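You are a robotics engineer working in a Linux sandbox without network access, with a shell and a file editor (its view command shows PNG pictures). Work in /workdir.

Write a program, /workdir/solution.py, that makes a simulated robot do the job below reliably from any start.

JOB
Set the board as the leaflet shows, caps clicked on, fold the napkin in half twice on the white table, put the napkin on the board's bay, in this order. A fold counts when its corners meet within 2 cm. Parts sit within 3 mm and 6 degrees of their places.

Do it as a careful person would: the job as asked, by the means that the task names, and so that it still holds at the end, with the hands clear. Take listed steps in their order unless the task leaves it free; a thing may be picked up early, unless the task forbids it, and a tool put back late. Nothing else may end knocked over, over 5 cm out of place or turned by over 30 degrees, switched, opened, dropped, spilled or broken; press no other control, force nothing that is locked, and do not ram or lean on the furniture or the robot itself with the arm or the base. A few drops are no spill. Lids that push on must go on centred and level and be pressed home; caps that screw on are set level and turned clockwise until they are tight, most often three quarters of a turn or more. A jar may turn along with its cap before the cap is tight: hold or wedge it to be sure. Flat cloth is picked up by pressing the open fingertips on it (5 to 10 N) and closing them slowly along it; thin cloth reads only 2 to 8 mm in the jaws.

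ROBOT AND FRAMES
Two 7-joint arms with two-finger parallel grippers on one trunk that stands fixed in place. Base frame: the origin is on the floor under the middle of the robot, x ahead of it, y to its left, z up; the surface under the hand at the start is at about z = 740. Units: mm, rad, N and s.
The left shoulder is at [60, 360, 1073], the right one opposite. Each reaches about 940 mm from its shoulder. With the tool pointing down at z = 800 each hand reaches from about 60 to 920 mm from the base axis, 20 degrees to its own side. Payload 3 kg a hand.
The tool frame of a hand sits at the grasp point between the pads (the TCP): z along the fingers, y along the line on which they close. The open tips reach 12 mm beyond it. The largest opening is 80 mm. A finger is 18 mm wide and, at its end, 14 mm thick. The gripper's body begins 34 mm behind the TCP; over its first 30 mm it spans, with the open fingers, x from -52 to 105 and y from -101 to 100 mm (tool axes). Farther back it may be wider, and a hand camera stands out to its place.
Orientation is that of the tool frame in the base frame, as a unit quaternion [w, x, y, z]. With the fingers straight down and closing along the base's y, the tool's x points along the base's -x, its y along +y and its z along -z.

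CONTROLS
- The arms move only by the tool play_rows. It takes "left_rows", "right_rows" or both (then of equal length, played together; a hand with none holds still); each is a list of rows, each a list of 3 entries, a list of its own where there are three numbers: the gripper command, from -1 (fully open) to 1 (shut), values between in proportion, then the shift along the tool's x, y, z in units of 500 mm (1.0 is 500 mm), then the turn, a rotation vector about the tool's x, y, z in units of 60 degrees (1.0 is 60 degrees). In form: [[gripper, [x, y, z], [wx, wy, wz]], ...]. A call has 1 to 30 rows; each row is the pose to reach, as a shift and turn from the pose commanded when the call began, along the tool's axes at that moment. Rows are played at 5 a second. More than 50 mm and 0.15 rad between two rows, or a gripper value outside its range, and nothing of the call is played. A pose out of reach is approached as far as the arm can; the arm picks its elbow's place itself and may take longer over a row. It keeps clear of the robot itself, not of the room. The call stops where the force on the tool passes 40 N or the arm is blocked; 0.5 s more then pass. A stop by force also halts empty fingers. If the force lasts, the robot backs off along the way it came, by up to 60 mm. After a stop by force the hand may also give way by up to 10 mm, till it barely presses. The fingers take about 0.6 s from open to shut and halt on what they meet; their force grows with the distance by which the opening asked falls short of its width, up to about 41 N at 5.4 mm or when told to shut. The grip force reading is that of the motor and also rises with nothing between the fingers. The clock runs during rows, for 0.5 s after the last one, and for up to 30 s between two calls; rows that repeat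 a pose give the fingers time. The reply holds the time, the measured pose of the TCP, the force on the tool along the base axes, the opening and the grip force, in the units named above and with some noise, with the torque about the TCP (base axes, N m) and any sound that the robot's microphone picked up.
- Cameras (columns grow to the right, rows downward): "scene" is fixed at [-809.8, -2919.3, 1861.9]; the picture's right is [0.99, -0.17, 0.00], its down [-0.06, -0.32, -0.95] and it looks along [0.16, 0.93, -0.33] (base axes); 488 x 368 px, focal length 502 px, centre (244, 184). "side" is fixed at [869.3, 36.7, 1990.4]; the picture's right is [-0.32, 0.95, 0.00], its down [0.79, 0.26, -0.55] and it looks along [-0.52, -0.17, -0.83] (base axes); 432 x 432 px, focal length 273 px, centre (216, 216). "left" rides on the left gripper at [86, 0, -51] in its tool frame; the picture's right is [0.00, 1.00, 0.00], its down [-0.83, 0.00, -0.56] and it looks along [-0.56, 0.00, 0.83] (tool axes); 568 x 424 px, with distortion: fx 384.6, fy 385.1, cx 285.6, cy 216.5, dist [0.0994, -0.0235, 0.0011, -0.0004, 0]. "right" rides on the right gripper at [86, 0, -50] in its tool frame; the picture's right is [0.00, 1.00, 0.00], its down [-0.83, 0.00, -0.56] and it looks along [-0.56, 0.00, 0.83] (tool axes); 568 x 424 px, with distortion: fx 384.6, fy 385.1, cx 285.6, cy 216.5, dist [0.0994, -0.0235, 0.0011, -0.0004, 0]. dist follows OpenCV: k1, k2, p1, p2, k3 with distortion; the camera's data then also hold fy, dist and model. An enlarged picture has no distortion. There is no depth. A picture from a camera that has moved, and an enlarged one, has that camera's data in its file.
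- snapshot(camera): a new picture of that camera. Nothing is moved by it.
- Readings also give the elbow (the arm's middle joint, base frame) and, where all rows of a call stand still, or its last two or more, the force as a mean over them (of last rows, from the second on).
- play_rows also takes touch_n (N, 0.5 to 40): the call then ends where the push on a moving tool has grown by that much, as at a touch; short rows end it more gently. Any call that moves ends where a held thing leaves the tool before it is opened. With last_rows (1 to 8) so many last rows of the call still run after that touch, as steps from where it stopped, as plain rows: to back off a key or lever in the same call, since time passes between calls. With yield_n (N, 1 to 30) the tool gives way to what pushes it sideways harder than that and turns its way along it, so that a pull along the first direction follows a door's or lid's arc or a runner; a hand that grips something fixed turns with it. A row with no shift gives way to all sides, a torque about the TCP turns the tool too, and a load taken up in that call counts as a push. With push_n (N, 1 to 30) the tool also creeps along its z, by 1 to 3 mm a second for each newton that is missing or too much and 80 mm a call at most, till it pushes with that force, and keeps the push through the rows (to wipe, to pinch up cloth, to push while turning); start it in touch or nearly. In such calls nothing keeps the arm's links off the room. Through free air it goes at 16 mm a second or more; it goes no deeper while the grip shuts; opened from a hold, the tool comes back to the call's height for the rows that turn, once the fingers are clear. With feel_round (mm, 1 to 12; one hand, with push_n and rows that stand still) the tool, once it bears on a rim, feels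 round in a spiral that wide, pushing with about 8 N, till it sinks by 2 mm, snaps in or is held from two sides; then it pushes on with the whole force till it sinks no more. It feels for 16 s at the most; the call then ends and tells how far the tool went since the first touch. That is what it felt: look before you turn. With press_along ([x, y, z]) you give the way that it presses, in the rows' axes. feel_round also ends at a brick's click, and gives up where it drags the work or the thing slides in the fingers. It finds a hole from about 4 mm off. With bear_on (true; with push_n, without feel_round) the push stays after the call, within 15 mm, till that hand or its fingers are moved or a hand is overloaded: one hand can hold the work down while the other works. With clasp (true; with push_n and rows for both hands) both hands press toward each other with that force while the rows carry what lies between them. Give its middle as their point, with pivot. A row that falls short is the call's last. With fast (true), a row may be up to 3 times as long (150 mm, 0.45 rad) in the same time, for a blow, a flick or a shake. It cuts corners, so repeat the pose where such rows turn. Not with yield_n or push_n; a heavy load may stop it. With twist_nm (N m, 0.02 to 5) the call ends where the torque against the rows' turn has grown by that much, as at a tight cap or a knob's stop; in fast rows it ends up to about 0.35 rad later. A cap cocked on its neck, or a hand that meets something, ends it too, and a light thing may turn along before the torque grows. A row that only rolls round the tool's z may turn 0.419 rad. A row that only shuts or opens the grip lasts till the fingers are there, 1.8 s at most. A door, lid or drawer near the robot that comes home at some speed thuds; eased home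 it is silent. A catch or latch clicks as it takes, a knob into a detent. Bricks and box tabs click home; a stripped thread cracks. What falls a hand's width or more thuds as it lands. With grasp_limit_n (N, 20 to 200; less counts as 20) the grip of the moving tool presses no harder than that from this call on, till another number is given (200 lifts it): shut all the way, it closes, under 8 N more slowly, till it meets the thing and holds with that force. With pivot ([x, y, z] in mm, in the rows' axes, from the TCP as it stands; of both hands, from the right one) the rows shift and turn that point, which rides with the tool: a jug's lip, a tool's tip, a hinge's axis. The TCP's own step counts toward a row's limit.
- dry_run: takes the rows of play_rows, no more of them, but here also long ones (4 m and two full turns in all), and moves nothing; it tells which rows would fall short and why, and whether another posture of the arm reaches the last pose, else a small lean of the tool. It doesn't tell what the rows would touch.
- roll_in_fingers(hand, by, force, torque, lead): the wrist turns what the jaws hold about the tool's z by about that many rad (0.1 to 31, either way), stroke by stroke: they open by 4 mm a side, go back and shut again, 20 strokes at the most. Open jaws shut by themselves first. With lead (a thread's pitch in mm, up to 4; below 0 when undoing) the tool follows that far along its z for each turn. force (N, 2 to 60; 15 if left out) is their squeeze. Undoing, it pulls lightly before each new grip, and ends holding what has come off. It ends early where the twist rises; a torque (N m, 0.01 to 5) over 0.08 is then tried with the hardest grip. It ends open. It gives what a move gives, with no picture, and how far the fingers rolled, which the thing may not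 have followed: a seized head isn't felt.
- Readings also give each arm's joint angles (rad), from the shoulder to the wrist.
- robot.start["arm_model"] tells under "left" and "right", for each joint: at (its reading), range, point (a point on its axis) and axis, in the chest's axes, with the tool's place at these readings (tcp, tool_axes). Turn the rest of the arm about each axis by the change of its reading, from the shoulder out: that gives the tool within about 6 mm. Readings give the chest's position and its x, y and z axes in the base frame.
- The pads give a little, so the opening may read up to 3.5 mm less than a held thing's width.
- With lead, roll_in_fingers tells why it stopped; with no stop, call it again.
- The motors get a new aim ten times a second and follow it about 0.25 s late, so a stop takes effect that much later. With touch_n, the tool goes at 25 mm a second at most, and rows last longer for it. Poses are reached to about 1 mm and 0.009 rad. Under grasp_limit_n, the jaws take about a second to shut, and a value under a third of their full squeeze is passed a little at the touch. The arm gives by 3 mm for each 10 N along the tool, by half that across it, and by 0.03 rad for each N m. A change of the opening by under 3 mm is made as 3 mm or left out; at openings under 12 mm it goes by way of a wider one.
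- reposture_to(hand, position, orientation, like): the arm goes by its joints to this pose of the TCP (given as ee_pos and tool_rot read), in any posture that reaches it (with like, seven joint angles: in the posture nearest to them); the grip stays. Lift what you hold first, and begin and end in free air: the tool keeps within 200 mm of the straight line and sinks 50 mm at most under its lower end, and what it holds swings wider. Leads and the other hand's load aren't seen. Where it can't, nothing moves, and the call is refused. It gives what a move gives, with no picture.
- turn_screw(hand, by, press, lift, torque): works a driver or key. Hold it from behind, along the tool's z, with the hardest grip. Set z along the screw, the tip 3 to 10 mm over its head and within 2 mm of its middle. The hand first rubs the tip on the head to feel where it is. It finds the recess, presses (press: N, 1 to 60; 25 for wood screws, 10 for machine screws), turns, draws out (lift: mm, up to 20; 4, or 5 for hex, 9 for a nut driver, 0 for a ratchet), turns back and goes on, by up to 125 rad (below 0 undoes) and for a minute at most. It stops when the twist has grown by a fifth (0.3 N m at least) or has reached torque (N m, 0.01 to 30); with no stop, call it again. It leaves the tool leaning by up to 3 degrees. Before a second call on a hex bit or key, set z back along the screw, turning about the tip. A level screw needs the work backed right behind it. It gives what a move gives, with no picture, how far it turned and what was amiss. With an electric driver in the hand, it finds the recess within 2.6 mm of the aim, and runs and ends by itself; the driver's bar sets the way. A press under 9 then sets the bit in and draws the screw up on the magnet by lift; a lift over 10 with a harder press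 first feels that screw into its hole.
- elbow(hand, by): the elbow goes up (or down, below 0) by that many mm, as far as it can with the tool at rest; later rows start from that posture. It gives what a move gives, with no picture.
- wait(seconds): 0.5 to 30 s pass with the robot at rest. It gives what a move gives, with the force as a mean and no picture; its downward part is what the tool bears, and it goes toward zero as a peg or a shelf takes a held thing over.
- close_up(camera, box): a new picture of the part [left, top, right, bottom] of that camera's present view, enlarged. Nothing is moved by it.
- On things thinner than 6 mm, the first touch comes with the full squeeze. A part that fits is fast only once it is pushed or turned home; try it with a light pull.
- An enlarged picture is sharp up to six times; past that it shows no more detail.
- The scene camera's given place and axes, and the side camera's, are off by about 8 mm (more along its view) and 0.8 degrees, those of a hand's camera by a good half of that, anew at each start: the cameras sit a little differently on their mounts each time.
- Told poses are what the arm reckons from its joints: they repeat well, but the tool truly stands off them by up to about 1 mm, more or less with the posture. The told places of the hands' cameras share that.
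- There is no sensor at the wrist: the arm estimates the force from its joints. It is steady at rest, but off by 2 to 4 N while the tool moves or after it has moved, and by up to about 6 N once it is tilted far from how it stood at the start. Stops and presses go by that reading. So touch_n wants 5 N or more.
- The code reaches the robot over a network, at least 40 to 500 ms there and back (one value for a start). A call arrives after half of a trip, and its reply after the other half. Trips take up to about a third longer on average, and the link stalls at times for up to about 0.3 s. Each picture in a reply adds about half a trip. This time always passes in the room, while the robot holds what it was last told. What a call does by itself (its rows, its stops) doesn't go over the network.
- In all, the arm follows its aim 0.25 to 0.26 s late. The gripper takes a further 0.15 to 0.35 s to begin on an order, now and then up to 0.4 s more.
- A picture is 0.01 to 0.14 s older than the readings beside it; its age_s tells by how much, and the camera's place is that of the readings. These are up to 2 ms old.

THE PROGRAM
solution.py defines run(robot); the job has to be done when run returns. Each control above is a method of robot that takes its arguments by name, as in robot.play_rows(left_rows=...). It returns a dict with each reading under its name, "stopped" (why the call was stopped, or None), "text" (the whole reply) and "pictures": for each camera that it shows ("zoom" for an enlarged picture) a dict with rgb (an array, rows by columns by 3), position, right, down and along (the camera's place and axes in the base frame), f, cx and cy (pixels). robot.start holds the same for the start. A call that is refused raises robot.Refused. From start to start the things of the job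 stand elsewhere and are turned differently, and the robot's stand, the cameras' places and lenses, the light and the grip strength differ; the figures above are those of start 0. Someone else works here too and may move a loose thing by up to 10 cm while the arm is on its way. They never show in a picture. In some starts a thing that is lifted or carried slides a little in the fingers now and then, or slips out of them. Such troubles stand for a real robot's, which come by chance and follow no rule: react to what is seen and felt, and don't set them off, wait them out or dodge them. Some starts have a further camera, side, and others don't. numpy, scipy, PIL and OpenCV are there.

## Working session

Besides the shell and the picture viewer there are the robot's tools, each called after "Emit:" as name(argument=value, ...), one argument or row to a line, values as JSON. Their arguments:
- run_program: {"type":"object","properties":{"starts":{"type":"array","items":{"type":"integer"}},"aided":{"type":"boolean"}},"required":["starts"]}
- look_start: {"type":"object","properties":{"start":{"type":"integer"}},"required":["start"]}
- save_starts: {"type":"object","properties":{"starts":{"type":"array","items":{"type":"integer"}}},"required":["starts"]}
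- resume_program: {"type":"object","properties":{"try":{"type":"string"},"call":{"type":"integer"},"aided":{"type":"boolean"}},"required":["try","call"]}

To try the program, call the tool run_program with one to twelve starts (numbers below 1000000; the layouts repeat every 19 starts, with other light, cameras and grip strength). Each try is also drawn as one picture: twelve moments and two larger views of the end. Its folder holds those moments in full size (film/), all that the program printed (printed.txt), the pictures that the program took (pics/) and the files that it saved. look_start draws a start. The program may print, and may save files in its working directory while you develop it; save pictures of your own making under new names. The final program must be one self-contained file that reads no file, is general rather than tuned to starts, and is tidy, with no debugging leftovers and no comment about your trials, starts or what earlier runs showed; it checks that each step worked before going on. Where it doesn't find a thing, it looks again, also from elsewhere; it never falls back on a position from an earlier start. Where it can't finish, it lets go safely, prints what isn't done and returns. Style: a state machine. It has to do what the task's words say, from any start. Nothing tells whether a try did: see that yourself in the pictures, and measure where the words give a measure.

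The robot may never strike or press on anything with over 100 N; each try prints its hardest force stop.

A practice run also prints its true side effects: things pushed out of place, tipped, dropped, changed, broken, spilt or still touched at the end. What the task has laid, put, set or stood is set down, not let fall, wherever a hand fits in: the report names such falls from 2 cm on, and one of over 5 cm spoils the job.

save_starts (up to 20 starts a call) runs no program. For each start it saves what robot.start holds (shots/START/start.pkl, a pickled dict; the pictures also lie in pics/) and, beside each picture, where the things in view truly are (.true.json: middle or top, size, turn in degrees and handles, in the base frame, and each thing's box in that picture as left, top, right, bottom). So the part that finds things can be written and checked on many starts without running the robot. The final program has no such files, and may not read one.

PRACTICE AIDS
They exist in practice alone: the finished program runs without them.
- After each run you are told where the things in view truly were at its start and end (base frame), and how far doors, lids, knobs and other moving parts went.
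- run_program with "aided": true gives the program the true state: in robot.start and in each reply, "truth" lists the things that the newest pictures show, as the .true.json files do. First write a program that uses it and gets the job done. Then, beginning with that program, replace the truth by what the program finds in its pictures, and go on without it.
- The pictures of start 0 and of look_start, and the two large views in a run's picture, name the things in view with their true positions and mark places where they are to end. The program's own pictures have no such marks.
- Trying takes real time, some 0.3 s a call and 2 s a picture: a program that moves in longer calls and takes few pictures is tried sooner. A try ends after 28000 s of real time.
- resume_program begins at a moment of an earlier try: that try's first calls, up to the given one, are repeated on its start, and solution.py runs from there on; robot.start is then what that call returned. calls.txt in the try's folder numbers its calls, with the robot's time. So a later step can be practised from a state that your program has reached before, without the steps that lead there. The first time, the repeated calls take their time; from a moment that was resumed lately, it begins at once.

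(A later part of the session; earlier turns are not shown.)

Emit:
run_program(
  starts=[647,648,649,650,653,654,655,656,662,651],
  aided=true,
)

```text
start 647: the program ran to its end; ended at 602 s after 342 calls; force stops 0; side effects: none; picture: runs/037_start647/film.png
truly, at the start (base frame, mm): small martini glass middle [709.0, 279.0, 796.0], turned 79.0 degrees; copper cup middle [762.0, 52.0, 761.0], turned 104.0 degrees; olive dish middle [568.0, -259.0, 753.0], turned -177.0 degrees; vermouth atomiser middle [781.0, -254.0, 778.0], turned -109.0 degrees; small carafe middle [774.0, -190.0, 784.0], turned -75.0 degrees; carafe stopper middle [772.0, 239.0, 752.0], turned 61.0 degrees; atomiser cap middle [604.0, 44.0, 753.0], turned -51.0 degrees; napkin middle [528.0, 155.0, 740.0], its own corners [[395.0, 291.0, 741.0], [391.0, 31.0, 742.0], [654.0, 24.0, 741.0], [658.0, 284.0, 741.0]], 100% lying open; white table top [725.0, 460.0, 740.0], turned 90.0 degrees; board's bay top [500.0, -110.0, 753.0], turned -90.0 degrees; martini board middle [565.0, -110.0, 751.0], turned -90.0 degrees; plum bitters bottle middle [657.0, -445.0, 792.0], turned 12.0 degrees; small holder middle [710.0, 154.0, 746.0], turned -90.0 degrees; lemon bitters bottle middle [575.0, -445.0, 792.0], turned 12.0 degrees; orange bitters bottle middle [740.0, -445.0, 792.0], turned 0.0 degrees; leaflet middle [941.0, -18.0, 873.0], turned -97.0 degrees
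truly, at the end (base frame, mm): small martini glass middle [691.0, -46.0, 809.0], turned 54.0 degrees; copper cup middle [691.0, -172.0, 774.0], turned 89.0 degrees; olive dish middle [632.0, -105.0, 766.0], turned 137.0 degrees; vermouth atomiser middle [624.0, -183.0, 791.0], turned -84.0 degrees; small carafe middle [691.0, -172.0, 801.0], turned -67.0 degrees; atomiser cap middle [624.0, -183.0, 823.0], turned -41.0 degrees; napkin middle [497.0, -117.0, 757.0], its own corners [[477.0, -36.0, 761.0], [490.0, -27.0, 754.0], [491.0, -37.0, 755.0], [497.0, -31.0, 755.0]], 28% lying open; white table top [725.0, 460.0, 740.0], turned 90.0 degrees; board's bay top [500.0, -110.0, 753.0], turned -90.0 degrees; yellow dust cap middle [462.0, -570.0, 757.0], turned 90.0 degrees; purple dust cap middle [462.0, -620.0, 757.0], turned 90.0 degrees; purple dasher middle [514.0, -570.0, 772.0], turned 90.0 degrees; red dust cap middle [462.0, -520.0, 757.0], turned 90.0 degrees; red dasher middle [514.0, -620.0, 772.0], turned 90.0 degrees; green dasher middle [514.0, -520.0, 772.0], turned 90.0 degrees; orange dust cap middle [462.0, -670.0, 757.0], turned 90.0 degrees
pinch_middle: the fingers did not take one clean pleat
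The board is set and the napkin lies in its bay.

start 648: the program ran to its end; ended at 613 s after 326 calls; force stops 0; side effects: none; picture: runs/037_start648/film.png
truly, at the start (base frame, mm): small martini glass middle [785.0, 134.0, 796.0], turned -175.0 degrees; copper cup middle [778.0, -26.0, 761.0], turned 86.0 degrees; olive dish middle [707.0, -414.0, 753.0], turned -30.0 degrees; vermouth atomiser middle [626.0, -387.0, 778.0], turned -37.0 degrees; small carafe middle [775.0, -312.0, 784.0], turned -162.0 degrees; carafe stopper middle [762.0, -199.0, 752.0], turned -86.0 degrees; atomiser cap middle [632.0, -71.0, 752.0], turned -122.0 degrees; napkin middle [508.0, 109.0, 740.0], its own corners [[383.0, 253.0, 741.0], [364.0, -6.0, 742.0], [626.0, -30.0, 741.0], [645.0, 230.0, 741.0]], 100% lying open; white table top [725.0, 360.0, 740.0], turned 90.0 degrees; board's bay top [500.0, -210.0, 753.0], turned -90.0 degrees; lemon bitters bottle middle [575.0, -545.0, 792.0], turned 12.0 degrees; martini board middle [565.0, -210.0, 751.0], turned -90.0 degrees; plum bitters bottle middle [657.0, -545.0, 792.0], turned 12.0 degrees; orange bitters bottle middle [740.0, -545.0, 792.0], turned 0.0 degrees; small holder middle [710.0, 54.0, 746.0], turned -90.0 degrees; dasher holder middle [488.0, -695.0, 747.0], turned -90.0 degrees
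truly, at the end (base frame, mm): small martini glass middle [690.0, -145.0, 809.0], turned 164.0 degrees; copper cup middle [690.0, -271.0, 774.0], turned 74.0 degrees; olive dish middle [630.0, -206.0, 766.0], turned 25.0 degrees; vermouth atomiser middle [624.0, -284.0, 791.0], turned -62.0 degrees; small carafe middle [691.0, -271.0, 801.0], turned -159.0 degrees; atomiser cap middle [624.0, -284.0, 823.0], turned 158.0 degrees; napkin middle [483.0, -218.0, 758.0], its own corners [[454.0, -141.0, 761.0], [461.0, -132.0, 754.0], [460.0, -135.0, 755.0], [463.0, -140.0, 756.0]], 26% lying open; white table top [725.0, 360.0, 740.0], turned 90.0 degrees; board's bay top [500.0, -210.0, 753.0], turned -90.0 degrees; blue dust cap middle [462.0, -570.0, 757.0], turned 90.0 degrees; red dust cap middle [462.0, -620.0, 757.0], turned 90.0 degrees; orange dasher middle [514.0, -570.0, 772.0], turned 90.0 degrees; green dasher middle [514.0, -620.0, 772.0], turned 90.0 degrees; yellow dust cap middle [462.0, -670.0, 757.0], turned 90.0 degrees; purple dasher middle [514.0, -670.0, 772.0], turned 90.0 degrees; lemon bitters bottle middle [575.0, -545.0, 792.0], turned 12.0 degrees
The board is set and the napkin lies in its bay.

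start 649: the program ran to its end; ended at 558 s after 295 calls; force stops 0; side effects: none; picture: runs/037_start649/film.png
truly, at the start (base frame, mm): small martini glass middle [855.0, 405.0, 796.0], turned -81.0 degrees; copper cup middle [835.0, 103.0, 761.0], turned 161.0 degrees; olive dish middle [632.0, -213.0, 753.0], turned -172.0 degrees; vermouth atomiser middle [541.0, -228.0, 778.0], turned -148.0 degrees; small carafe middle [847.0, -214.0, 784.0], turned 24.0 degrees; carafe stopper middle [716.0, 207.0, 753.0], turned -82.0 degrees; atomiser cap middle [866.0, -131.0, 752.0], turned -118.0 degrees; napkin middle [628.0, 205.0, 740.0], its own corners [[495.0, 341.0, 741.0], [491.0, 81.0, 742.0], [754.0, 74.0, 741.0], [758.0, 334.0, 741.0]], 100% lying open; white table top [825.0, 510.0, 740.0], turned 90.0 degrees; board's bay top [600.0, -60.0, 753.0], turned -90.0 degrees; lemon bitters bottle middle [675.0, -395.0, 792.0], turned 12.0 degrees; martini board middle [665.0, -60.0, 751.0], turned -90.0 degrees; blue dust cap middle [562.0, -420.0, 757.0], turned 90.0 degrees; orange dasher middle [614.0, -420.0, 772.0], turned 90.0 degrees; plum bitters bottle middle [757.0, -395.0, 792.0], turned 12.0 degrees; green dasher middle [614.0, -470.0, 772.0], turned 90.0 degrees
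truly, at the end (base frame, mm): small martini glass middle [855.0, 405.0, 796.0], turned -81.0 degrees; copper cup middle [790.0, -122.0, 774.0], turned 116.0 degrees; olive dish middle [632.0, -213.0, 753.0], turned -172.0 degrees; vermouth atomiser middle [541.0, -228.0, 778.0], turned -148.0 degrees; small carafe middle [790.0, -122.0, 801.0], turned 33.0 degrees; carafe stopper middle [599.0, -59.0, 765.0], turned -106.0 degrees; atomiser cap middle [866.0, -131.0, 752.0], turned -118.0 degrees; napkin middle [628.0, 205.0, 740.0], its own corners [[495.0, 341.0, 741.0], [491.0, 81.0, 742.0], [754.0, 74.0, 741.0], [758.0, 334.0, 741.0]], 100% lying open; white table top [825.0, 510.0, 740.0], turned 90.0 degrees; board's bay top [600.0, -60.0, 753.0], turned -90.0 degrees; purple dust cap middle [562.0, -570.0, 757.0], turned 90.0 degrees; orange dust cap middle [562.0, -620.0, 757.0], turned 90.0 degrees; yellow dust cap middle [562.0, -520.0, 757.0], turned 90.0 degrees; red dust cap middle [562.0, -470.0, 757.0], turned 90.0 degrees; red dasher middle [614.0, -570.0, 772.0], turned 90.0 degrees; blue dasher middle [614.0, -620.0, 772.0], turned 90.0 degrees
approach: the stopper is not where it was seen
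approach: the stopper is not where it was seen
fetch: the fingers missed the stopper
fetch: the fingers missed the stopper
fetch: the fingers missed the stopper
fetch: the fingers missed the stopper
fetch: the fingers missed the stopper
fetch: the fingers missed the stopper
Not done: stopper, glass, dish, atomiser, cap, napkin.

start 650: the program ran to its end; ended at 896 s after 524 calls; force stops 0; side effects: none; picture: runs/037_start650/film.png
truly, at the start (base frame, mm): small martini glass middle [794.0, 380.0, 796.0], turned -77.0 degrees; copper cup middle [833.0, 133.0, 761.0], turned 65.0 degrees; olive dish middle [677.0, -333.0, 753.0], turned -16.0 degrees; vermouth atomiser middle [440.0, -305.0, 778.0], turned 8.0 degrees; small carafe middle [494.0, -256.0, 784.0], turned 173.0 degrees; carafe stopper middle [669.0, 131.0, 753.0], turned -117.0 degrees; atomiser cap middle [617.0, 114.0, 753.0], turned -172.0 degrees; napkin middle [578.0, 155.0, 740.0], its own corners [[445.0, 291.0, 741.0], [441.0, 31.0, 742.0], [704.0, 24.0, 741.0], [708.0, 284.0, 741.0]], 100% lying open; white table top [775.0, 460.0, 740.0], turned 90.0 degrees; board's bay top [550.0, -110.0, 753.0], turned -90.0 degrees; martini board middle [615.0, -110.0, 751.0], turned -90.0 degrees; lemon bitters bottle middle [625.0, -445.0, 792.0], turned 12.0 degrees; plum bitters bottle middle [707.0, -445.0, 792.0], turned 12.0 degrees; orange bitters bottle middle [790.0, -445.0, 792.0], turned 0.0 degrees; small holder middle [760.0, 154.0, 746.0], turned -90.0 degrees
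truly, at the end (base frame, mm): small martini glass middle [740.0, -46.0, 809.0], turned -108.0 degrees; copper cup middle [740.0, -172.0, 774.0], turned 26.0 degrees; olive dish middle [682.0, -105.0, 766.0], turned 58.0 degrees; vermouth atomiser middle [673.0, -184.0, 791.0], turned 26.0 degrees; small carafe middle [740.0, -172.0, 801.0], turned 175.0 degrees; atomiser cap middle [673.0, -184.0, 823.0], turned 163.0 degrees; napkin middle [555.0, -116.0, 758.0], its own corners [[544.0, -33.0, 764.0], [551.0, -35.0, 754.0], [547.0, -33.0, 754.0], [559.0, -28.0, 754.0]], 26% lying open; white table top [775.0, 460.0, 740.0], turned 90.0 degrees; board's bay top [550.0, -110.0, 753.0], turned -90.0 degrees; yellow dust cap middle [512.0, -570.0, 757.0], turned 90.0 degrees; purple dust cap middle [512.0, -620.0, 757.0], turned 90.0 degrees; red dust cap middle [512.0, -520.0, 757.0], turned 90.0 degrees; orange dust cap middle [512.0, -670.0, 757.0], turned 90.0 degrees; purple dasher middle [564.0, -570.0, 772.0], turned 90.0 degrees; red dasher middle [564.0, -620.0, 772.0], turned 90.0 degrees; dasher holder middle [538.0, -595.0, 747.0], turned -90.0 degrees
approach: the stopper is not where it was seen
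set_down: the atomiser does not go into its place
pinch_middle: the fingers did not take one clean pleat
pinch_middle: the fingers did not take one clean pleat
The board is set and the napkin lies in its bay.

start 653: the program ran to its end; ended at 1181 s after 804 calls; force stops 1, the hardest at 40 N; side effects: none; picture: runs/037_start653/film.png
truly, at the start (base frame, mm): small martini glass middle [716.0, 170.0, 796.0], turned 74.0 degrees; copper cup middle [680.0, 8.0, 761.0], turned 87.0 degrees; olive dish middle [425.0, -388.0, 753.0], turned -1.0 degrees; vermouth atomiser middle [556.0, -375.0, 778.0], turned 139.0 degrees; small carafe middle [633.0, -383.0, 784.0], turned -142.0 degrees; napkin middle [406.0, 65.0, 740.0], its own corners [[285.0, 212.0, 741.0], [259.0, -47.0, 742.0], [520.0, -76.0, 741.0], [546.0, 182.0, 741.0]], 100% lying open; white table top [625.0, 360.0, 740.0], turned 90.0 degrees; board's bay top [400.0, -210.0, 753.0], turned -90.0 degrees; small holder middle [603.0, 88.0, 746.0], turned -77.0 degrees; martini board middle [465.0, -210.0, 751.0], turned -90.0 degrees; leaflet middle [841.0, -189.0, 873.0], turned -93.0 degrees; lemon bitters bottle middle [475.0, -545.0, 792.0], turned 12.0 degrees; plum bitters bottle middle [557.0, -545.0, 792.0], turned 12.0 degrees; orange bitters bottle middle [640.0, -545.0, 792.0], turned 0.0 degrees
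truly, at the end (base frame, mm): small martini glass middle [590.0, -145.0, 809.0], turned 47.0 degrees; copper cup middle [591.0, -272.0, 774.0], turned 111.0 degrees; olive dish middle [531.0, -204.0, 766.0], turned -32.0 degrees; vermouth atomiser middle [524.0, -283.0, 791.0], turned 174.0 degrees; small carafe middle [590.0, -272.0, 801.0], turned -132.0 degrees; atomiser cap middle [561.0, -408.0, 752.0], turned 112.0 degrees; napkin middle [406.0, 65.0, 740.0], its own corners [[285.0, 212.0, 741.0], [259.0, -47.0, 742.0], [520.0, -76.0, 741.0], [546.0, 182.0, 741.0]], 100% lying open; white table top [625.0, 360.0, 740.0], turned 90.0 degrees; board's bay top [400.0, -210.0, 753.0], turned -90.0 degrees; lemon bitters bottle middle [475.0, -545.0, 792.0], turned 12.0 degrees; orange dasher middle [414.0, -570.0, 772.0], turned 90.0 degrees; green dasher middle [414.0, -620.0, 772.0], turned 90.0 degrees; blue dust cap middle [362.0, -570.0, 757.0], turned 90.0 degrees; purple dasher middle [414.0, -670.0, 772.0], turned 90.0 degrees; red dust cap middle [362.0, -620.0, 757.0], turned 90.0 degrees; green t-shirt middle [454.0, 551.0, 753.0], its own corners (two of the hem, then the upper outer ends) [[648.0, 326.0, 742.0], [649.0, 746.0, 741.0], [329.0, 805.0, 752.0], [344.0, 318.0, 776.0]], the middle of its top edge [317.0, 562.0, 743.0], 45% lying open
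grasp: the dish is not under the fingers
approach: the cap is not where it was seen
align: the board is not where it was
set_down: the arm met something (stopped in row 2 (left hand): the force on the tool passed its limit at 40 N (the readings are from after the stop); the commanded pose is now the measured one)
inspect: the cap did not stay where it was put
approach: the cap is not where it was seen
set_down: the cap does not go into its place
align: the board is not where it was
carry: it slipped out of the fingers
set_down: the cap does not go into its place
set_down: the cap does not go into its place
set_down: the cap does not go into its place
Not done: cap, napkin.

start 654: the program ran to its end; ended at 361 s after 182 calls; force stops 0; side effects: none; picture: runs/037_start654/film.png
truly, at the start (base frame, mm): small martini glass middle [673.0, 282.0, 796.0], turned 179.0 degrees; copper cup middle [767.0, 4.0, 761.0], turned 90.0 degrees; olive dish middle [890.0, -331.0, 753.0], turned -113.0 degrees; vermouth atomiser middle [630.0, -325.0, 778.0], turned 69.0 degrees; small carafe middle [567.0, -312.0, 784.0], turned 20.0 degrees; carafe stopper middle [671.0, 9.0, 753.0], turned -179.0 degrees; atomiser cap middle [844.0, 197.0, 752.0], turned -22.0 degrees; napkin middle [578.0, 105.0, 740.0], its own corners [[445.0, 241.0, 741.0], [441.0, -19.0, 742.0], [704.0, -26.0, 741.0], [708.0, 234.0, 741.0]], 100% lying open; white table top [775.0, 410.0, 740.0], turned 90.0 degrees; board's bay top [550.0, -160.0, 753.0], turned -90.0 degrees; martini board middle [615.0, -160.0, 751.0], turned -90.0 degrees; small holder middle [760.0, 104.0, 746.0], turned -90.0 degrees; lemon bitters bottle middle [625.0, -495.0, 792.0], turned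 12.0 degrees; green t-shirt middle [604.0, 601.0, 753.0], its own corners (two of the hem, then the upper outer ends) [[799.0, 376.0, 742.0], [799.0, 796.0, 741.0], [479.0, 855.0, 752.0], [494.0, 368.0, 776.0]], the middle of its top edge [467.0, 611.0, 743.0], 45% lying open; plum bitters bottle middle [707.0, -495.0, 792.0], turned 12.0 degrees
truly, at the end (base frame, mm): small martini glass middle [740.0, -95.0, 809.0], turned 152.0 degrees; copper cup middle [740.0, -222.0, 774.0], turned 139.0 degrees; olive dish middle [890.0, -331.0, 753.0], turned -113.0 degrees; vermouth atomiser middle [630.0, -325.0, 778.0], turned 69.0 degrees; small carafe middle [740.0, -222.0, 801.0], turned 25.0 degrees; carafe stopper middle [740.0, -222.0, 846.0], turned 161.0 degrees; napkin middle [578.0, 105.0, 740.0], its own corners [[445.0, 241.0, 741.0], [441.0, -19.0, 742.0], [704.0, -26.0, 741.0], [708.0, 234.0, 741.0]], 100% lying open; white table top [775.0, 410.0, 740.0], turned 90.0 degrees; board's bay top [550.0, -160.0, 753.0], turned -90.0 degrees; red dust cap middle [512.0, -570.0, 757.0], turned 90.0 degrees; yellow dust cap middle [512.0, -620.0, 757.0], turned 90.0 degrees; blue dust cap middle [512.0, -520.0, 757.0], turned 90.0 degrees; purple dust cap middle [512.0, -670.0, 757.0], turned 90.0 degrees; green dasher middle [564.0, -570.0, 772.0], turned 90.0 degrees; purple dasher middle [564.0, -620.0, 772.0], turned 90.0 degrees; orange dasher middle [564.0, -520.0, 772.0], turned 90.0 degrees
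approach: the stopper is not where it was seen
fetch: no hand gets at the dish
fetch: no hand gets at the dish
fetch: no hand gets at the dish
fetch: no hand gets at the dish
fetch: no hand gets at the dish
fetch: no hand gets at the dish
Not done: dish, atomiser, cap, napkin.

start 655: the program ran to its end; ended at 339 s after 181 calls; force stops 0; side effects: none; picture: runs/037_start655/film.png
truly, at the start (base frame, mm): small martini glass middle [783.0, 267.0, 796.0], turned 31.0 degrees; copper cup middle [823.0, 58.0, 761.0], turned -90.0 degrees; olive dish middle [782.0, -268.0, 753.0], turned -37.0 degrees; vermouth atomiser middle [449.0, -250.0, 778.0], turned 120.0 degrees; small carafe middle [695.0, -263.0, 784.0], turned -151.0 degrees; carafe stopper middle [844.0, 170.0, 752.0], turned -175.0 degrees; atomiser cap middle [661.0, 191.0, 753.0], turned -168.0 degrees; napkin middle [578.0, 155.0, 740.0], its own corners [[445.0, 291.0, 741.0], [441.0, 31.0, 742.0], [704.0, 24.0, 741.0], [708.0, 284.0, 741.0]], 100% lying open; white table top [775.0, 460.0, 740.0], turned 90.0 degrees; board's bay top [550.0, -110.0, 753.0], turned -90.0 degrees; martini board middle [615.0, -110.0, 751.0], turned -90.0 degrees; lemon bitters bottle middle [625.0, -445.0, 792.0], turned 12.0 degrees; plum bitters bottle middle [707.0, -445.0, 792.0], turned 12.0 degrees; small holder middle [760.0, 154.0, 746.0], turned -90.0 degrees; orange bitters bottle middle [790.0, -445.0, 792.0], turned 0.0 degrees; leaflet middle [981.0, -105.0, 873.0], turned -95.0 degrees
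truly, at the end (base frame, mm): small martini glass middle [783.0, 267.0, 796.0], turned 31.0 degrees; copper cup middle [740.0, -172.0, 774.0], turned -125.0 degrees; olive dish middle [782.0, -268.0, 753.0], turned -37.0 degrees; vermouth atomiser middle [449.0, -250.0, 778.0], turned 120.0 degrees; small carafe middle [740.0, -171.0, 801.0], turned -145.0 degrees; carafe stopper middle [551.0, -109.0, 765.0], turned -177.0 degrees; napkin middle [578.0, 155.0, 740.0], its own corners [[445.0, 291.0, 741.0], [441.0, 31.0, 742.0], [704.0, 24.0, 741.0], [708.0, 284.0, 741.0]], 100% lying open; white table top [775.0, 460.0, 740.0], turned 90.0 degrees; board's bay top [550.0, -110.0, 753.0], turned -90.0 degrees; yellow dust cap middle [512.0, -570.0, 757.0], turned 90.0 degrees; purple dust cap middle [512.0, -620.0, 757.0], turned 90.0 degrees; red dust cap middle [512.0, -520.0, 757.0], turned 90.0 degrees; orange dust cap middle [512.0, -670.0, 757.0], turned 90.0 degrees; purple dasher middle [564.0, -570.0, 772.0], turned 90.0 degrees; red dasher middle [564.0, -620.0, 772.0], turned 90.0 degrees; green dasher middle [564.0, -520.0, 772.0], turned 90.0 degrees
approach: the stopper is not where it was seen
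approach: the stopper is not where it was seen
fetch: no hand gets at the stopper
fetch: no hand gets at the stopper
fetch: no hand gets at the stopper
fetch: no hand gets at the stopper
fetch: no hand gets at the stopper
fetch: no hand gets at the stopper
Not done: stopper, glass, dish, atomiser, cap, napkin.

start 656: the program ran to its end; ended at 313 s after 164 calls; force stops 0; side effects: none; picture: runs/037_start656/film.png
truly, at the start (base frame, mm): small martini glass middle [777.0, 265.0, 796.0], turned -62.0 degrees; copper cup middle [772.0, -3.0, 761.0], turned 90.0 degrees; olive dish middle [559.0, -376.0, 753.0], turned -140.0 degrees; vermouth atomiser middle [779.0, -314.0, 778.0], turned -68.0 degrees; small carafe middle [703.0, -343.0, 784.0], turned -47.0 degrees; carafe stopper middle [820.0, 55.0, 752.0], turned 27.0 degrees; atomiser cap middle [630.0, -24.0, 752.0], turned 112.0 degrees; napkin middle [581.0, 178.0, 740.0], its own corners [[454.0, 320.0, 741.0], [438.0, 61.0, 742.0], [700.0, 41.0, 741.0], [716.0, 300.0, 741.0]], 100% lying open; white table top [775.0, 410.0, 740.0], turned 90.0 degrees; board's bay top [550.0, -160.0, 753.0], turned -90.0 degrees; small holder middle [760.0, 104.0, 746.0], turned -90.0 degrees; martini board middle [615.0, -160.0, 751.0], turned -90.0 degrees; lemon bitters bottle middle [625.0, -495.0, 792.0], turned 12.0 degrees; blue dust cap middle [512.0, -520.0, 757.0], turned 90.0 degrees; orange dasher middle [564.0, -520.0, 772.0], turned 90.0 degrees; green t-shirt middle [604.0, 601.0, 753.0], its own corners (two of the hem, then the upper outer ends) [[798.0, 376.0, 742.0], [799.0, 797.0, 741.0], [479.0, 855.0, 752.0], [494.0, 368.0, 776.0]], the middle of its top edge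 [467.0, 612.0, 743.0], 45% lying open
truly, at the end (base frame, mm): small martini glass middle [777.0, 265.0, 796.0], turned -62.0 degrees; copper cup middle [739.0, -221.0, 774.0], turned 6.0 degrees; olive dish middle [559.0, -376.0, 753.0], turned -140.0 degrees; vermouth atomiser middle [779.0, -314.0, 778.0], turned -68.0 degrees; small carafe middle [740.0, -222.0, 801.0], turned -38.0 degrees; carafe stopper middle [548.0, -158.0, 765.0], turned -13.0 degrees; napkin middle [581.0, 178.0, 740.0], its own corners [[454.0, 320.0, 741.0], [438.0, 61.0, 742.0], [700.0, 41.0, 741.0], [716.0, 300.0, 741.0]], 100% lying open; white table top [775.0, 410.0, 740.0], turned 90.0 degrees; board's bay top [550.0, -160.0, 753.0], turned -90.0 degrees; red dust cap middle [512.0, -570.0, 757.0], turned 90.0 degrees; yellow dust cap middle [512.0, -620.0, 757.0], turned 90.0 degrees; blue dust cap middle [512.0, -520.0, 757.0], turned 90.0 degrees; purple dust cap middle [512.0, -670.0, 757.0], turned 90.0 degrees; green dasher middle [564.0, -570.0, 772.0], turned 90.0 degrees; purple dasher middle [564.0, -620.0, 772.0], turned 90.0 degrees; orange dasher middle [564.0, -520.0, 772.0], turned 90.0 degrees
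approach: the stopper is not where it was seen
approach: the stopper is not where it was seen
fetch: no hand gets at the stopper
fetch: no hand gets at the stopper
fetch: no hand gets at the stopper
fetch: no hand gets at the stopper
fetch: no hand gets at the stopper
fetch: no hand gets at the stopper
Not done: stopper, glass, dish, atomiser, cap, napkin.

start 662: the program ran to its end; ended at 796 s after 434 calls; force stops 4, the hardest at 40 N; side effects: none; picture: runs/037_start662/film.png
truly, at the start (base frame, mm): small martini glass middle [696.0, 199.0, 796.0], turned 175.0 degrees; copper cup middle [587.0, -7.0, 761.0], turned 92.0 degrees; olive dish middle [484.0, -321.0, 753.0], turned -49.0 degrees; vermouth atomiser middle [308.0, -356.0, 778.0], turned -62.0 degrees; small carafe middle [618.0, -333.0, 784.0], turned -51.0 degrees; atomiser cap middle [530.0, 204.0, 753.0], turned -122.0 degrees; napkin middle [428.0, 105.0, 740.0], its own corners [[295.0, 241.0, 741.0], [291.0, -19.0, 742.0], [554.0, -26.0, 741.0], [558.0, 234.0, 741.0]], 100% lying open; white table top [625.0, 410.0, 740.0], turned 90.0 degrees; board's bay top [400.0, -160.0, 753.0], turned -90.0 degrees; leaflet middle [768.0, -132.0, 873.0], turned -92.0 degrees; martini board middle [465.0, -160.0, 751.0], turned -90.0 degrees; small holder middle [610.0, 104.0, 746.0], turned -90.0 degrees; plum bitters bottle middle [557.0, -495.0, 792.0], turned 12.0 degrees; orange bitters bottle middle [640.0, -495.0, 792.0], turned 0.0 degrees; lemon bitters bottle middle [475.0, -495.0, 792.0], turned 12.0 degrees
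truly, at the end (base frame, mm): small martini glass middle [590.0, -95.0, 809.0], turned 148.0 degrees; copper cup middle [591.0, -222.0, 774.0], turned 99.0 degrees; olive dish middle [531.0, -154.0, 766.0], turned -18.0 degrees; vermouth atomiser middle [524.0, -234.0, 791.0], turned -18.0 degrees; small carafe middle [591.0, -221.0, 801.0], turned -40.0 degrees; atomiser cap middle [524.0, -234.0, 823.0], turned -155.0 degrees; napkin middle [397.0, -172.0, 758.0], its own corners [[389.0, -79.0, 759.0], [375.0, -97.0, 754.0], [376.0, -100.0, 755.0], [397.0, -79.0, 754.0]], 27% lying open; white table top [625.0, 410.0, 740.0], turned 90.0 degrees; board's bay top [400.0, -160.0, 753.0], turned -90.0 degrees; green dasher middle [414.0, -570.0, 772.0], turned 90.0 degrees; purple dasher middle [414.0, -620.0, 772.0], turned 90.0 degrees; lemon bitters bottle middle [475.0, -495.0, 792.0], turned 12.0 degrees; orange dasher middle [414.0, -520.0, 772.0], turned 90.0 degrees; red dust cap middle [362.0, -570.0, 757.0], turned 90.0 degrees; green t-shirt middle [454.0, 601.0, 753.0], its own corners (two of the hem, then the upper outer ends) [[648.0, 376.0, 742.0], [649.0, 796.0, 741.0], [329.0, 855.0, 752.0], [344.0, 368.0, 776.0]], the middle of its top edge [317.0, 612.0, 743.0], 45% lying open; red dasher middle [414.0, -670.0, 772.0], turned 90.0 degrees
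approach: the stopper is not where it was seen
grasp: the dish is not under the fingers
pinch_middle: the fingers did not take one clean pleat
The board is set and the napkin lies in its bay.

start 651: the program ran to its end; ended at 334 s after 180 calls; force stops 0; side effects: none; picture: runs/037_start651/film.png
truly, at the start (base frame, mm): small martini glass middle [817.0, 171.0, 796.0], turned 115.0 degrees; copper cup middle [769.0, -1.0, 761.0], turned -139.0 degrees; olive dish middle [547.0, -333.0, 753.0], turned -118.0 degrees; vermouth atomiser middle [438.0, -355.0, 778.0], turned -178.0 degrees; small carafe middle [777.0, -99.0, 784.0], turned 155.0 degrees; carafe stopper middle [727.0, 289.0, 752.0], turned 71.0 degrees; atomiser cap middle [782.0, 162.0, 752.0], turned 30.0 degrees; napkin middle [517.0, 113.0, 740.0], its own corners [[362.0, 224.0, 741.0], [402.0, -32.0, 742.0], [662.0, 5.0, 741.0], [622.0, 262.0, 741.0]], 100% lying open; white table top [725.0, 410.0, 740.0], turned 90.0 degrees; board's bay top [500.0, -160.0, 753.0], turned -90.0 degrees; martini board middle [565.0, -160.0, 751.0], turned -90.0 degrees; lemon bitters bottle middle [575.0, -495.0, 792.0], turned 12.0 degrees; small holder middle [717.0, 124.0, 746.0], turned -83.0 degrees; plum bitters bottle middle [657.0, -495.0, 792.0], turned 12.0 degrees; orange bitters bottle middle [740.0, -495.0, 792.0], turned 0.0 degrees; green t-shirt middle [554.0, 601.0, 753.0], its own corners (two of the hem, then the upper outer ends) [[749.0, 376.0, 742.0], [749.0, 796.0, 741.0], [429.0, 855.0, 752.0], [444.0, 368.0, 776.0]], the middle of its top edge [417.0, 611.0, 743.0], 45% lying open
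truly, at the end (base frame, mm): small martini glass middle [817.0, 171.0, 796.0], turned 115.0 degrees; copper cup middle [689.0, -222.0, 774.0], turned -104.0 degrees; olive dish middle [547.0, -333.0, 753.0], turned -118.0 degrees; vermouth atomiser middle [438.0, -355.0, 778.0], turned -178.0 degrees; small carafe middle [690.0, -222.0, 801.0], turned 147.0 degrees; carafe stopper middle [499.0, -161.0, 765.0], turned 27.0 degrees; napkin middle [517.0, 113.0, 740.0], its own corners [[362.0, 224.0, 741.0], [402.0, -32.0, 742.0], [662.0, 5.0, 741.0], [622.0, 262.0, 741.0]], 100% lying open; white table top [725.0, 410.0, 740.0], turned 90.0 degrees; board's bay top [500.0, -160.0, 753.0], turned -90.0 degrees; red dust cap middle [462.0, -570.0, 757.0], turned 90.0 degrees; yellow dust cap middle [462.0, -620.0, 757.0], turned 90.0 degrees; green dasher middle [514.0, -570.0, 772.0], turned 90.0 degrees; blue dust cap middle [462.0, -520.0, 757.0], turned 90.0 degrees; purple dasher middle [514.0, -620.0, 772.0], turned 90.0 degrees; orange dasher middle [514.0, -520.0, 772.0], turned 90.0 degrees; purple dust cap middle [462.0, -670.0, 757.0], turned 90.0 degrees
approach: the stopper is not where it was seen
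approach: the stopper is not where it was seen
fetch: no hand gets at the stopper
fetch: no hand gets at the stopper
fetch: no hand gets at the stopper
fetch: no hand gets at the stopper
fetch: no hand gets at the stopper
fetch: no hand gets at the stopper
Not done: stopper, glass, dish, atomiser, cap, napkin.
```

```bash
cd /workdir; for s in 649 651 655 654; do echo "== $s"; grep -E "NOTE|FAIL|SHOT" runs/037_start$s/log.txt | grep -iE "stopper|FAIL|search" | head -14 | cut -c1-220; done
```

```text
== 649
NOTE {'cup': [834, 103], 'carafe': [846, -213], 'stopper': [716, 207], 'glass': [856, 406], 'dish': [632, -212], 'cap': [864, -130], 'atomiser': [541, -227]} [([1013.0, 28.0], [99, 250], 8), ([689.0, 526.0], [54.0, 185.0
NOTE stopper left [716.  206.8 760.  -13.1   0. ] [599.7 -59.1 773.  -37.8   0. ] False 22
NOTE approach stopper [-0.13, 0.22, 0.0] 0.36
NOTE grasp stopper [0.46, 0.11, 0.0] 0.31
NOTE align stopper [-0.48, -0.0, 0.12] 0.1 firm [0.04, 0.92, 0.09] 0.34 slid [0.05, 0.94, -0.01] 0.38 0.35
NOTE set_down stopper [0.58, -0.28, -0.71]
NOTE inspect stopper [-0.79, 0.21, 0.0] 0.31
NOTE stopper right [598.9 -58.9 773.   29.2   0. ] [ 789.2 -121.2  854.    18.1    0. ] True 8
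FAIL approach Failed('the stopper is not where it was seen')
  SHOT 47 right search [599.0, -59.0, 765.0] tilt 0
  SHOT 48 right search [599.0, -59.0, 765.0] tilt 0
NOTE search stopper 0.48 [720.01, -131.61, 766.73] [-0.53, 0.12, 0.84]
NOTE stopper right [ 715.7 -130.6  778.7  -12.9   25. ] [ 789.6 -124.   858.4  -81.9   -8.2] True 37
FAIL approach Failed('the stopper is not where it was seen')
== 651
NOTE {'cup': [768, -1], 'carafe': [776, -99], 'stopper': [726, 288], 'glass': [817, 171], 'dish': [545, -334], 'cap': [781, 162], 'atomiser': [437, -356]} [([935.0, -119.0], [99, 250], -4), ([588.0, 425.0], [53.0, 185.0]
NOTE stopper left [726.2 288.2 760.   -6.2   0. ] [ 498.5 -160.7  773.   -49.9    0. ] False 22
NOTE approach stopper [0.59, 1.03, 0.0] 0.39
NOTE grasp stopper [0.0, -0.05, 0.0] 0.43
NOTE align stopper [0.0, 0.0, 0.0] 0.0 firm [-0.03, -0.02, -0.1] 0.4 slid [0.36, -0.08, -0.74] 0.76 0.4
NOTE set_down stopper [-0.0, -0.15, -0.3]
NOTE inspect stopper [-0.12, -0.7, 0.0] 0.39
NOTE stopper right [ 498.4 -161.4  773.    24.4    0. ] [ 688.9 -222.6  854.    12.3    0. ] True 7
FAIL approach Failed('the stopper is not where it was seen')
  SHOT 39 right search [499.0, -161.0, 765.0] tilt 0
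  SHOT 40 right search [499.0, -161.0, 765.0] tilt 0
NOTE search stopper 0.41 [622.09, -234.96, 768.28] [-0.76, 0.3, 0.57]
NOTE stopper right [ 615.4 -232.3  778.7  -21.8   25. ] [ 691.9 -224.2  855.7  -27.7  -38.7] True 36
FAIL approach Failed('the stopper is not where it was seen')
== 655
NOTE {'cup': [822, 57], 'carafe': [696, -262], 'stopper': [844, 169], 'glass': [785, 266], 'dish': [783, -267], 'atomiser': [449, -249], 'cap': [662, 190]} [([977.0, -163.0], [99, 250], -4), ([640.0, 477.0], [185.0, 53.0
NOTE stopper left [843.7 169.3 760.  -18.7   7. ] [ 551.4 -109.   773.   -43.7    7. ] False 33
NOTE approach stopper [1.03, -0.5, 0.0] 0.4
NOTE grasp stopper [0.11, -0.15, 0.0] 0.41
NOTE align stopper [0.0, 0.0, 0.0] 0.0 firm [-0.07, 0.75, -0.16] 0.33 slid [-0.3, 0.74, -0.21] 0.4 0.34
NOTE set_down stopper [-0.04, -0.71, -0.06]
NOTE inspect stopper [-0.3, -0.79, 0.0] 0.37
NOTE stopper right [ 551.1 -109.8  773.    27.     0. ] [ 740.9 -170.4  854.    15.6    0. ] True 7
FAIL approach Failed('the stopper is not where it was seen')
  SHOT 36 right search [551.0, -109.0, 765.0] tilt 0
  SHOT 37 right search [551.0, -109.0, 765.0] tilt 0
NOTE search stopper 0.44 [674.25, -183.58, 768.28] [-0.75, 0.31, 0.59]
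NOTE stopper right [ 667.6 -180.9  778.3  157.7  -55. ] [ 738.  -171.2  855.5   15.6    8.7] True 37
FAIL approach Failed('the stopper is not where it was seen')
== 654
NOTE {'cup': [766, 3], 'carafe': [566, -313], 'stopper': [670, 7], 'glass': [673, 281], 'dish': [890, -332], 'atomiser': [629, -326], 'cap': [842, 195]} [([930.0, -122.0], [99, 250], -5), ([639.0, 426.0], [184.0, 53.0], 
NOTE stopper right [670.5   7.4 760.   31.    0. ] [ 739.2 -223.6  854.    11.4    0. ] True 7
FAIL approach Failed('the stopper is not where it was seen')
  SHOT 28 left search [671.0, 9.0, 753.0] tilt 1
  SHOT 29 left search [671.0, 9.0, 753.0] tilt 1
NOTE search stopper 0.47 [670.8, 6.8, 753.06] [-0.06, 0.08, 0.99]
NOTE stopper right [670.8   6.8 760.   31.    0. ] [ 739.2 -223.6  854.    11.4    0. ] True 7
NOTE approach stopper [-1.14, 0.67, 0.0] 0.32
NOTE grasp stopper [0.19, 0.39, 0.0] 0.29
NOTE align stopper [0.06, -0.12, -0.01] 0.74 [0.0, -0.19, 0.0] 0.45 firm [-0.02, -0.73, 0.03] 0.47 slid [-0.45, -0.73, 0.06] 0.98 0.49
NOTE set_down stopper [0.67, -0.01, 1.23]
NOTE inspect stopper [-0.21, 0.21, 0.0] 0.45
NOTE inspect stopper [0.09, -0.3, 0.0] 0.44
FAIL fetch Failed('no hand gets at the dish')
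```

```bash
cd /workdir; cat sn.py; cat ed.py
```

```text
# helpers for looking at snapshots of the real program
import pickle, glob, numpy as np, cv2, sys
from core import *
np.set_printoptions(suppress=True, precision=1, linewidth=220)
def snap(run, n):
    d = glob.glob(f'runs/{run}*')[0] if '_start' not in run else f'runs/{run}'
    return pickle.load(open(f'{d}/snap{n:03d}.pkl', 'rb'))
def pic(o): return o['pictures'].get(o['cam']) or o['pictures']['zoom']
def view_of(o, mount=None): return View(pic(o), o['job']['mounts'][o['cam']] if mount is None else mount)
def dots(img, view, pts, col=(0,255,0), s=1):
    for p in view.project(pts):
        if abs(p).max() < 1e4: cv2.circle(img, (int((p[0]+.5)*s*16-8), int((p[1]+.5)*s*16-8)), 12, col, -1, cv2.LINE_AA, 4)
    return img
def canvas(view, s=1): return cv2.resize(np.uint8(view.rgb), None, fx=s, fy=s, interpolation=cv2.INTER_CUBIC)
def sheet(imgs, cols, out='v/a.png', s=1):
    h = max(i.shape[0] for i in imgs); w = max(i.shape[1] for i in imgs)
    rows = -(-len(imgs)//cols); S = np.zeros((rows*h, cols*w, 3), np.uint8)
    for k, i in enumerate(imgs): S[k//cols*h:k//cols*h+i.shape[0], k%cols*w:k%cols*w+i.shape[1]] = i
    if s != 1: S = cv2.resize(S, None, fx=s, fy=s, interpolation=cv2.INTER_AREA)
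    cv2.imwrite(out, S[..., ::-1])
def label(img, t): cv2.putText(img, str(t), (4, 18), 0, 0.6, (255, 255, 0), 2); cv2.putText(img, str(t), (4, 18), 0, 0.6, (0, 0, 0), 1); return img
if __name__ == '__main__':
    run, cols, s = sys.argv[1], int(sys.argv[2]), float(sys.argv[3])
    sheet([label(pic(snap(run, int(n)))['rgb'].copy(), n) for n in sys.argv[4:]], cols, s=s)
def sub(f,a,b,c=1):
    f='src/'+f if not f.endswith('debug.py') else f
    s=open(f).read(); assert a in s,(f,a); open(f,'w').write(s.replace(a,b,c))
```

```bash
cd /workdir
grep -E "SHOT" runs/037_start651/log.txt | sed -n 30,46p | cut -c1-100; python sn.py 037_start651 3 0.8 33 34 36 38 39 40
```

```text
  SHOT 30 right approach [777.0, -99.0, 784.0] tilt 0
  SHOT 31 right grasp [777.0, -99.0, 784.0] tilt 0
  SHOT 32 right align [690.0, -222.0, 861.0] tilt 1
  SHOT 33 right inspect [690.0, -222.0, 801.0] tilt 0
  SHOT 34 left approach [727.0, 289.0, 752.0] tilt 0
  SHOT 35 left grasp [727.0, 289.0, 752.0] tilt 0
  SHOT 36 left align [499.0, -160.0, 786.0] tilt 0
  SHOT 37 left inspect [499.0, -161.0, 765.0] tilt 0
  SHOT 38 right approach [499.0, -161.0, 765.0] tilt 0
  SHOT 39 right search [499.0, -161.0, 765.0] tilt 0
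  SHOT 40 right search [499.0, -161.0, 765.0] tilt 0
  SHOT 41 right approach [499.0, -161.0, 765.0] tilt 0
  SHOT 42 right search [499.0, -161.0, 765.0] tilt 0
  SHOT 43 right search [499.0, -161.0, 765.0] tilt 0
```

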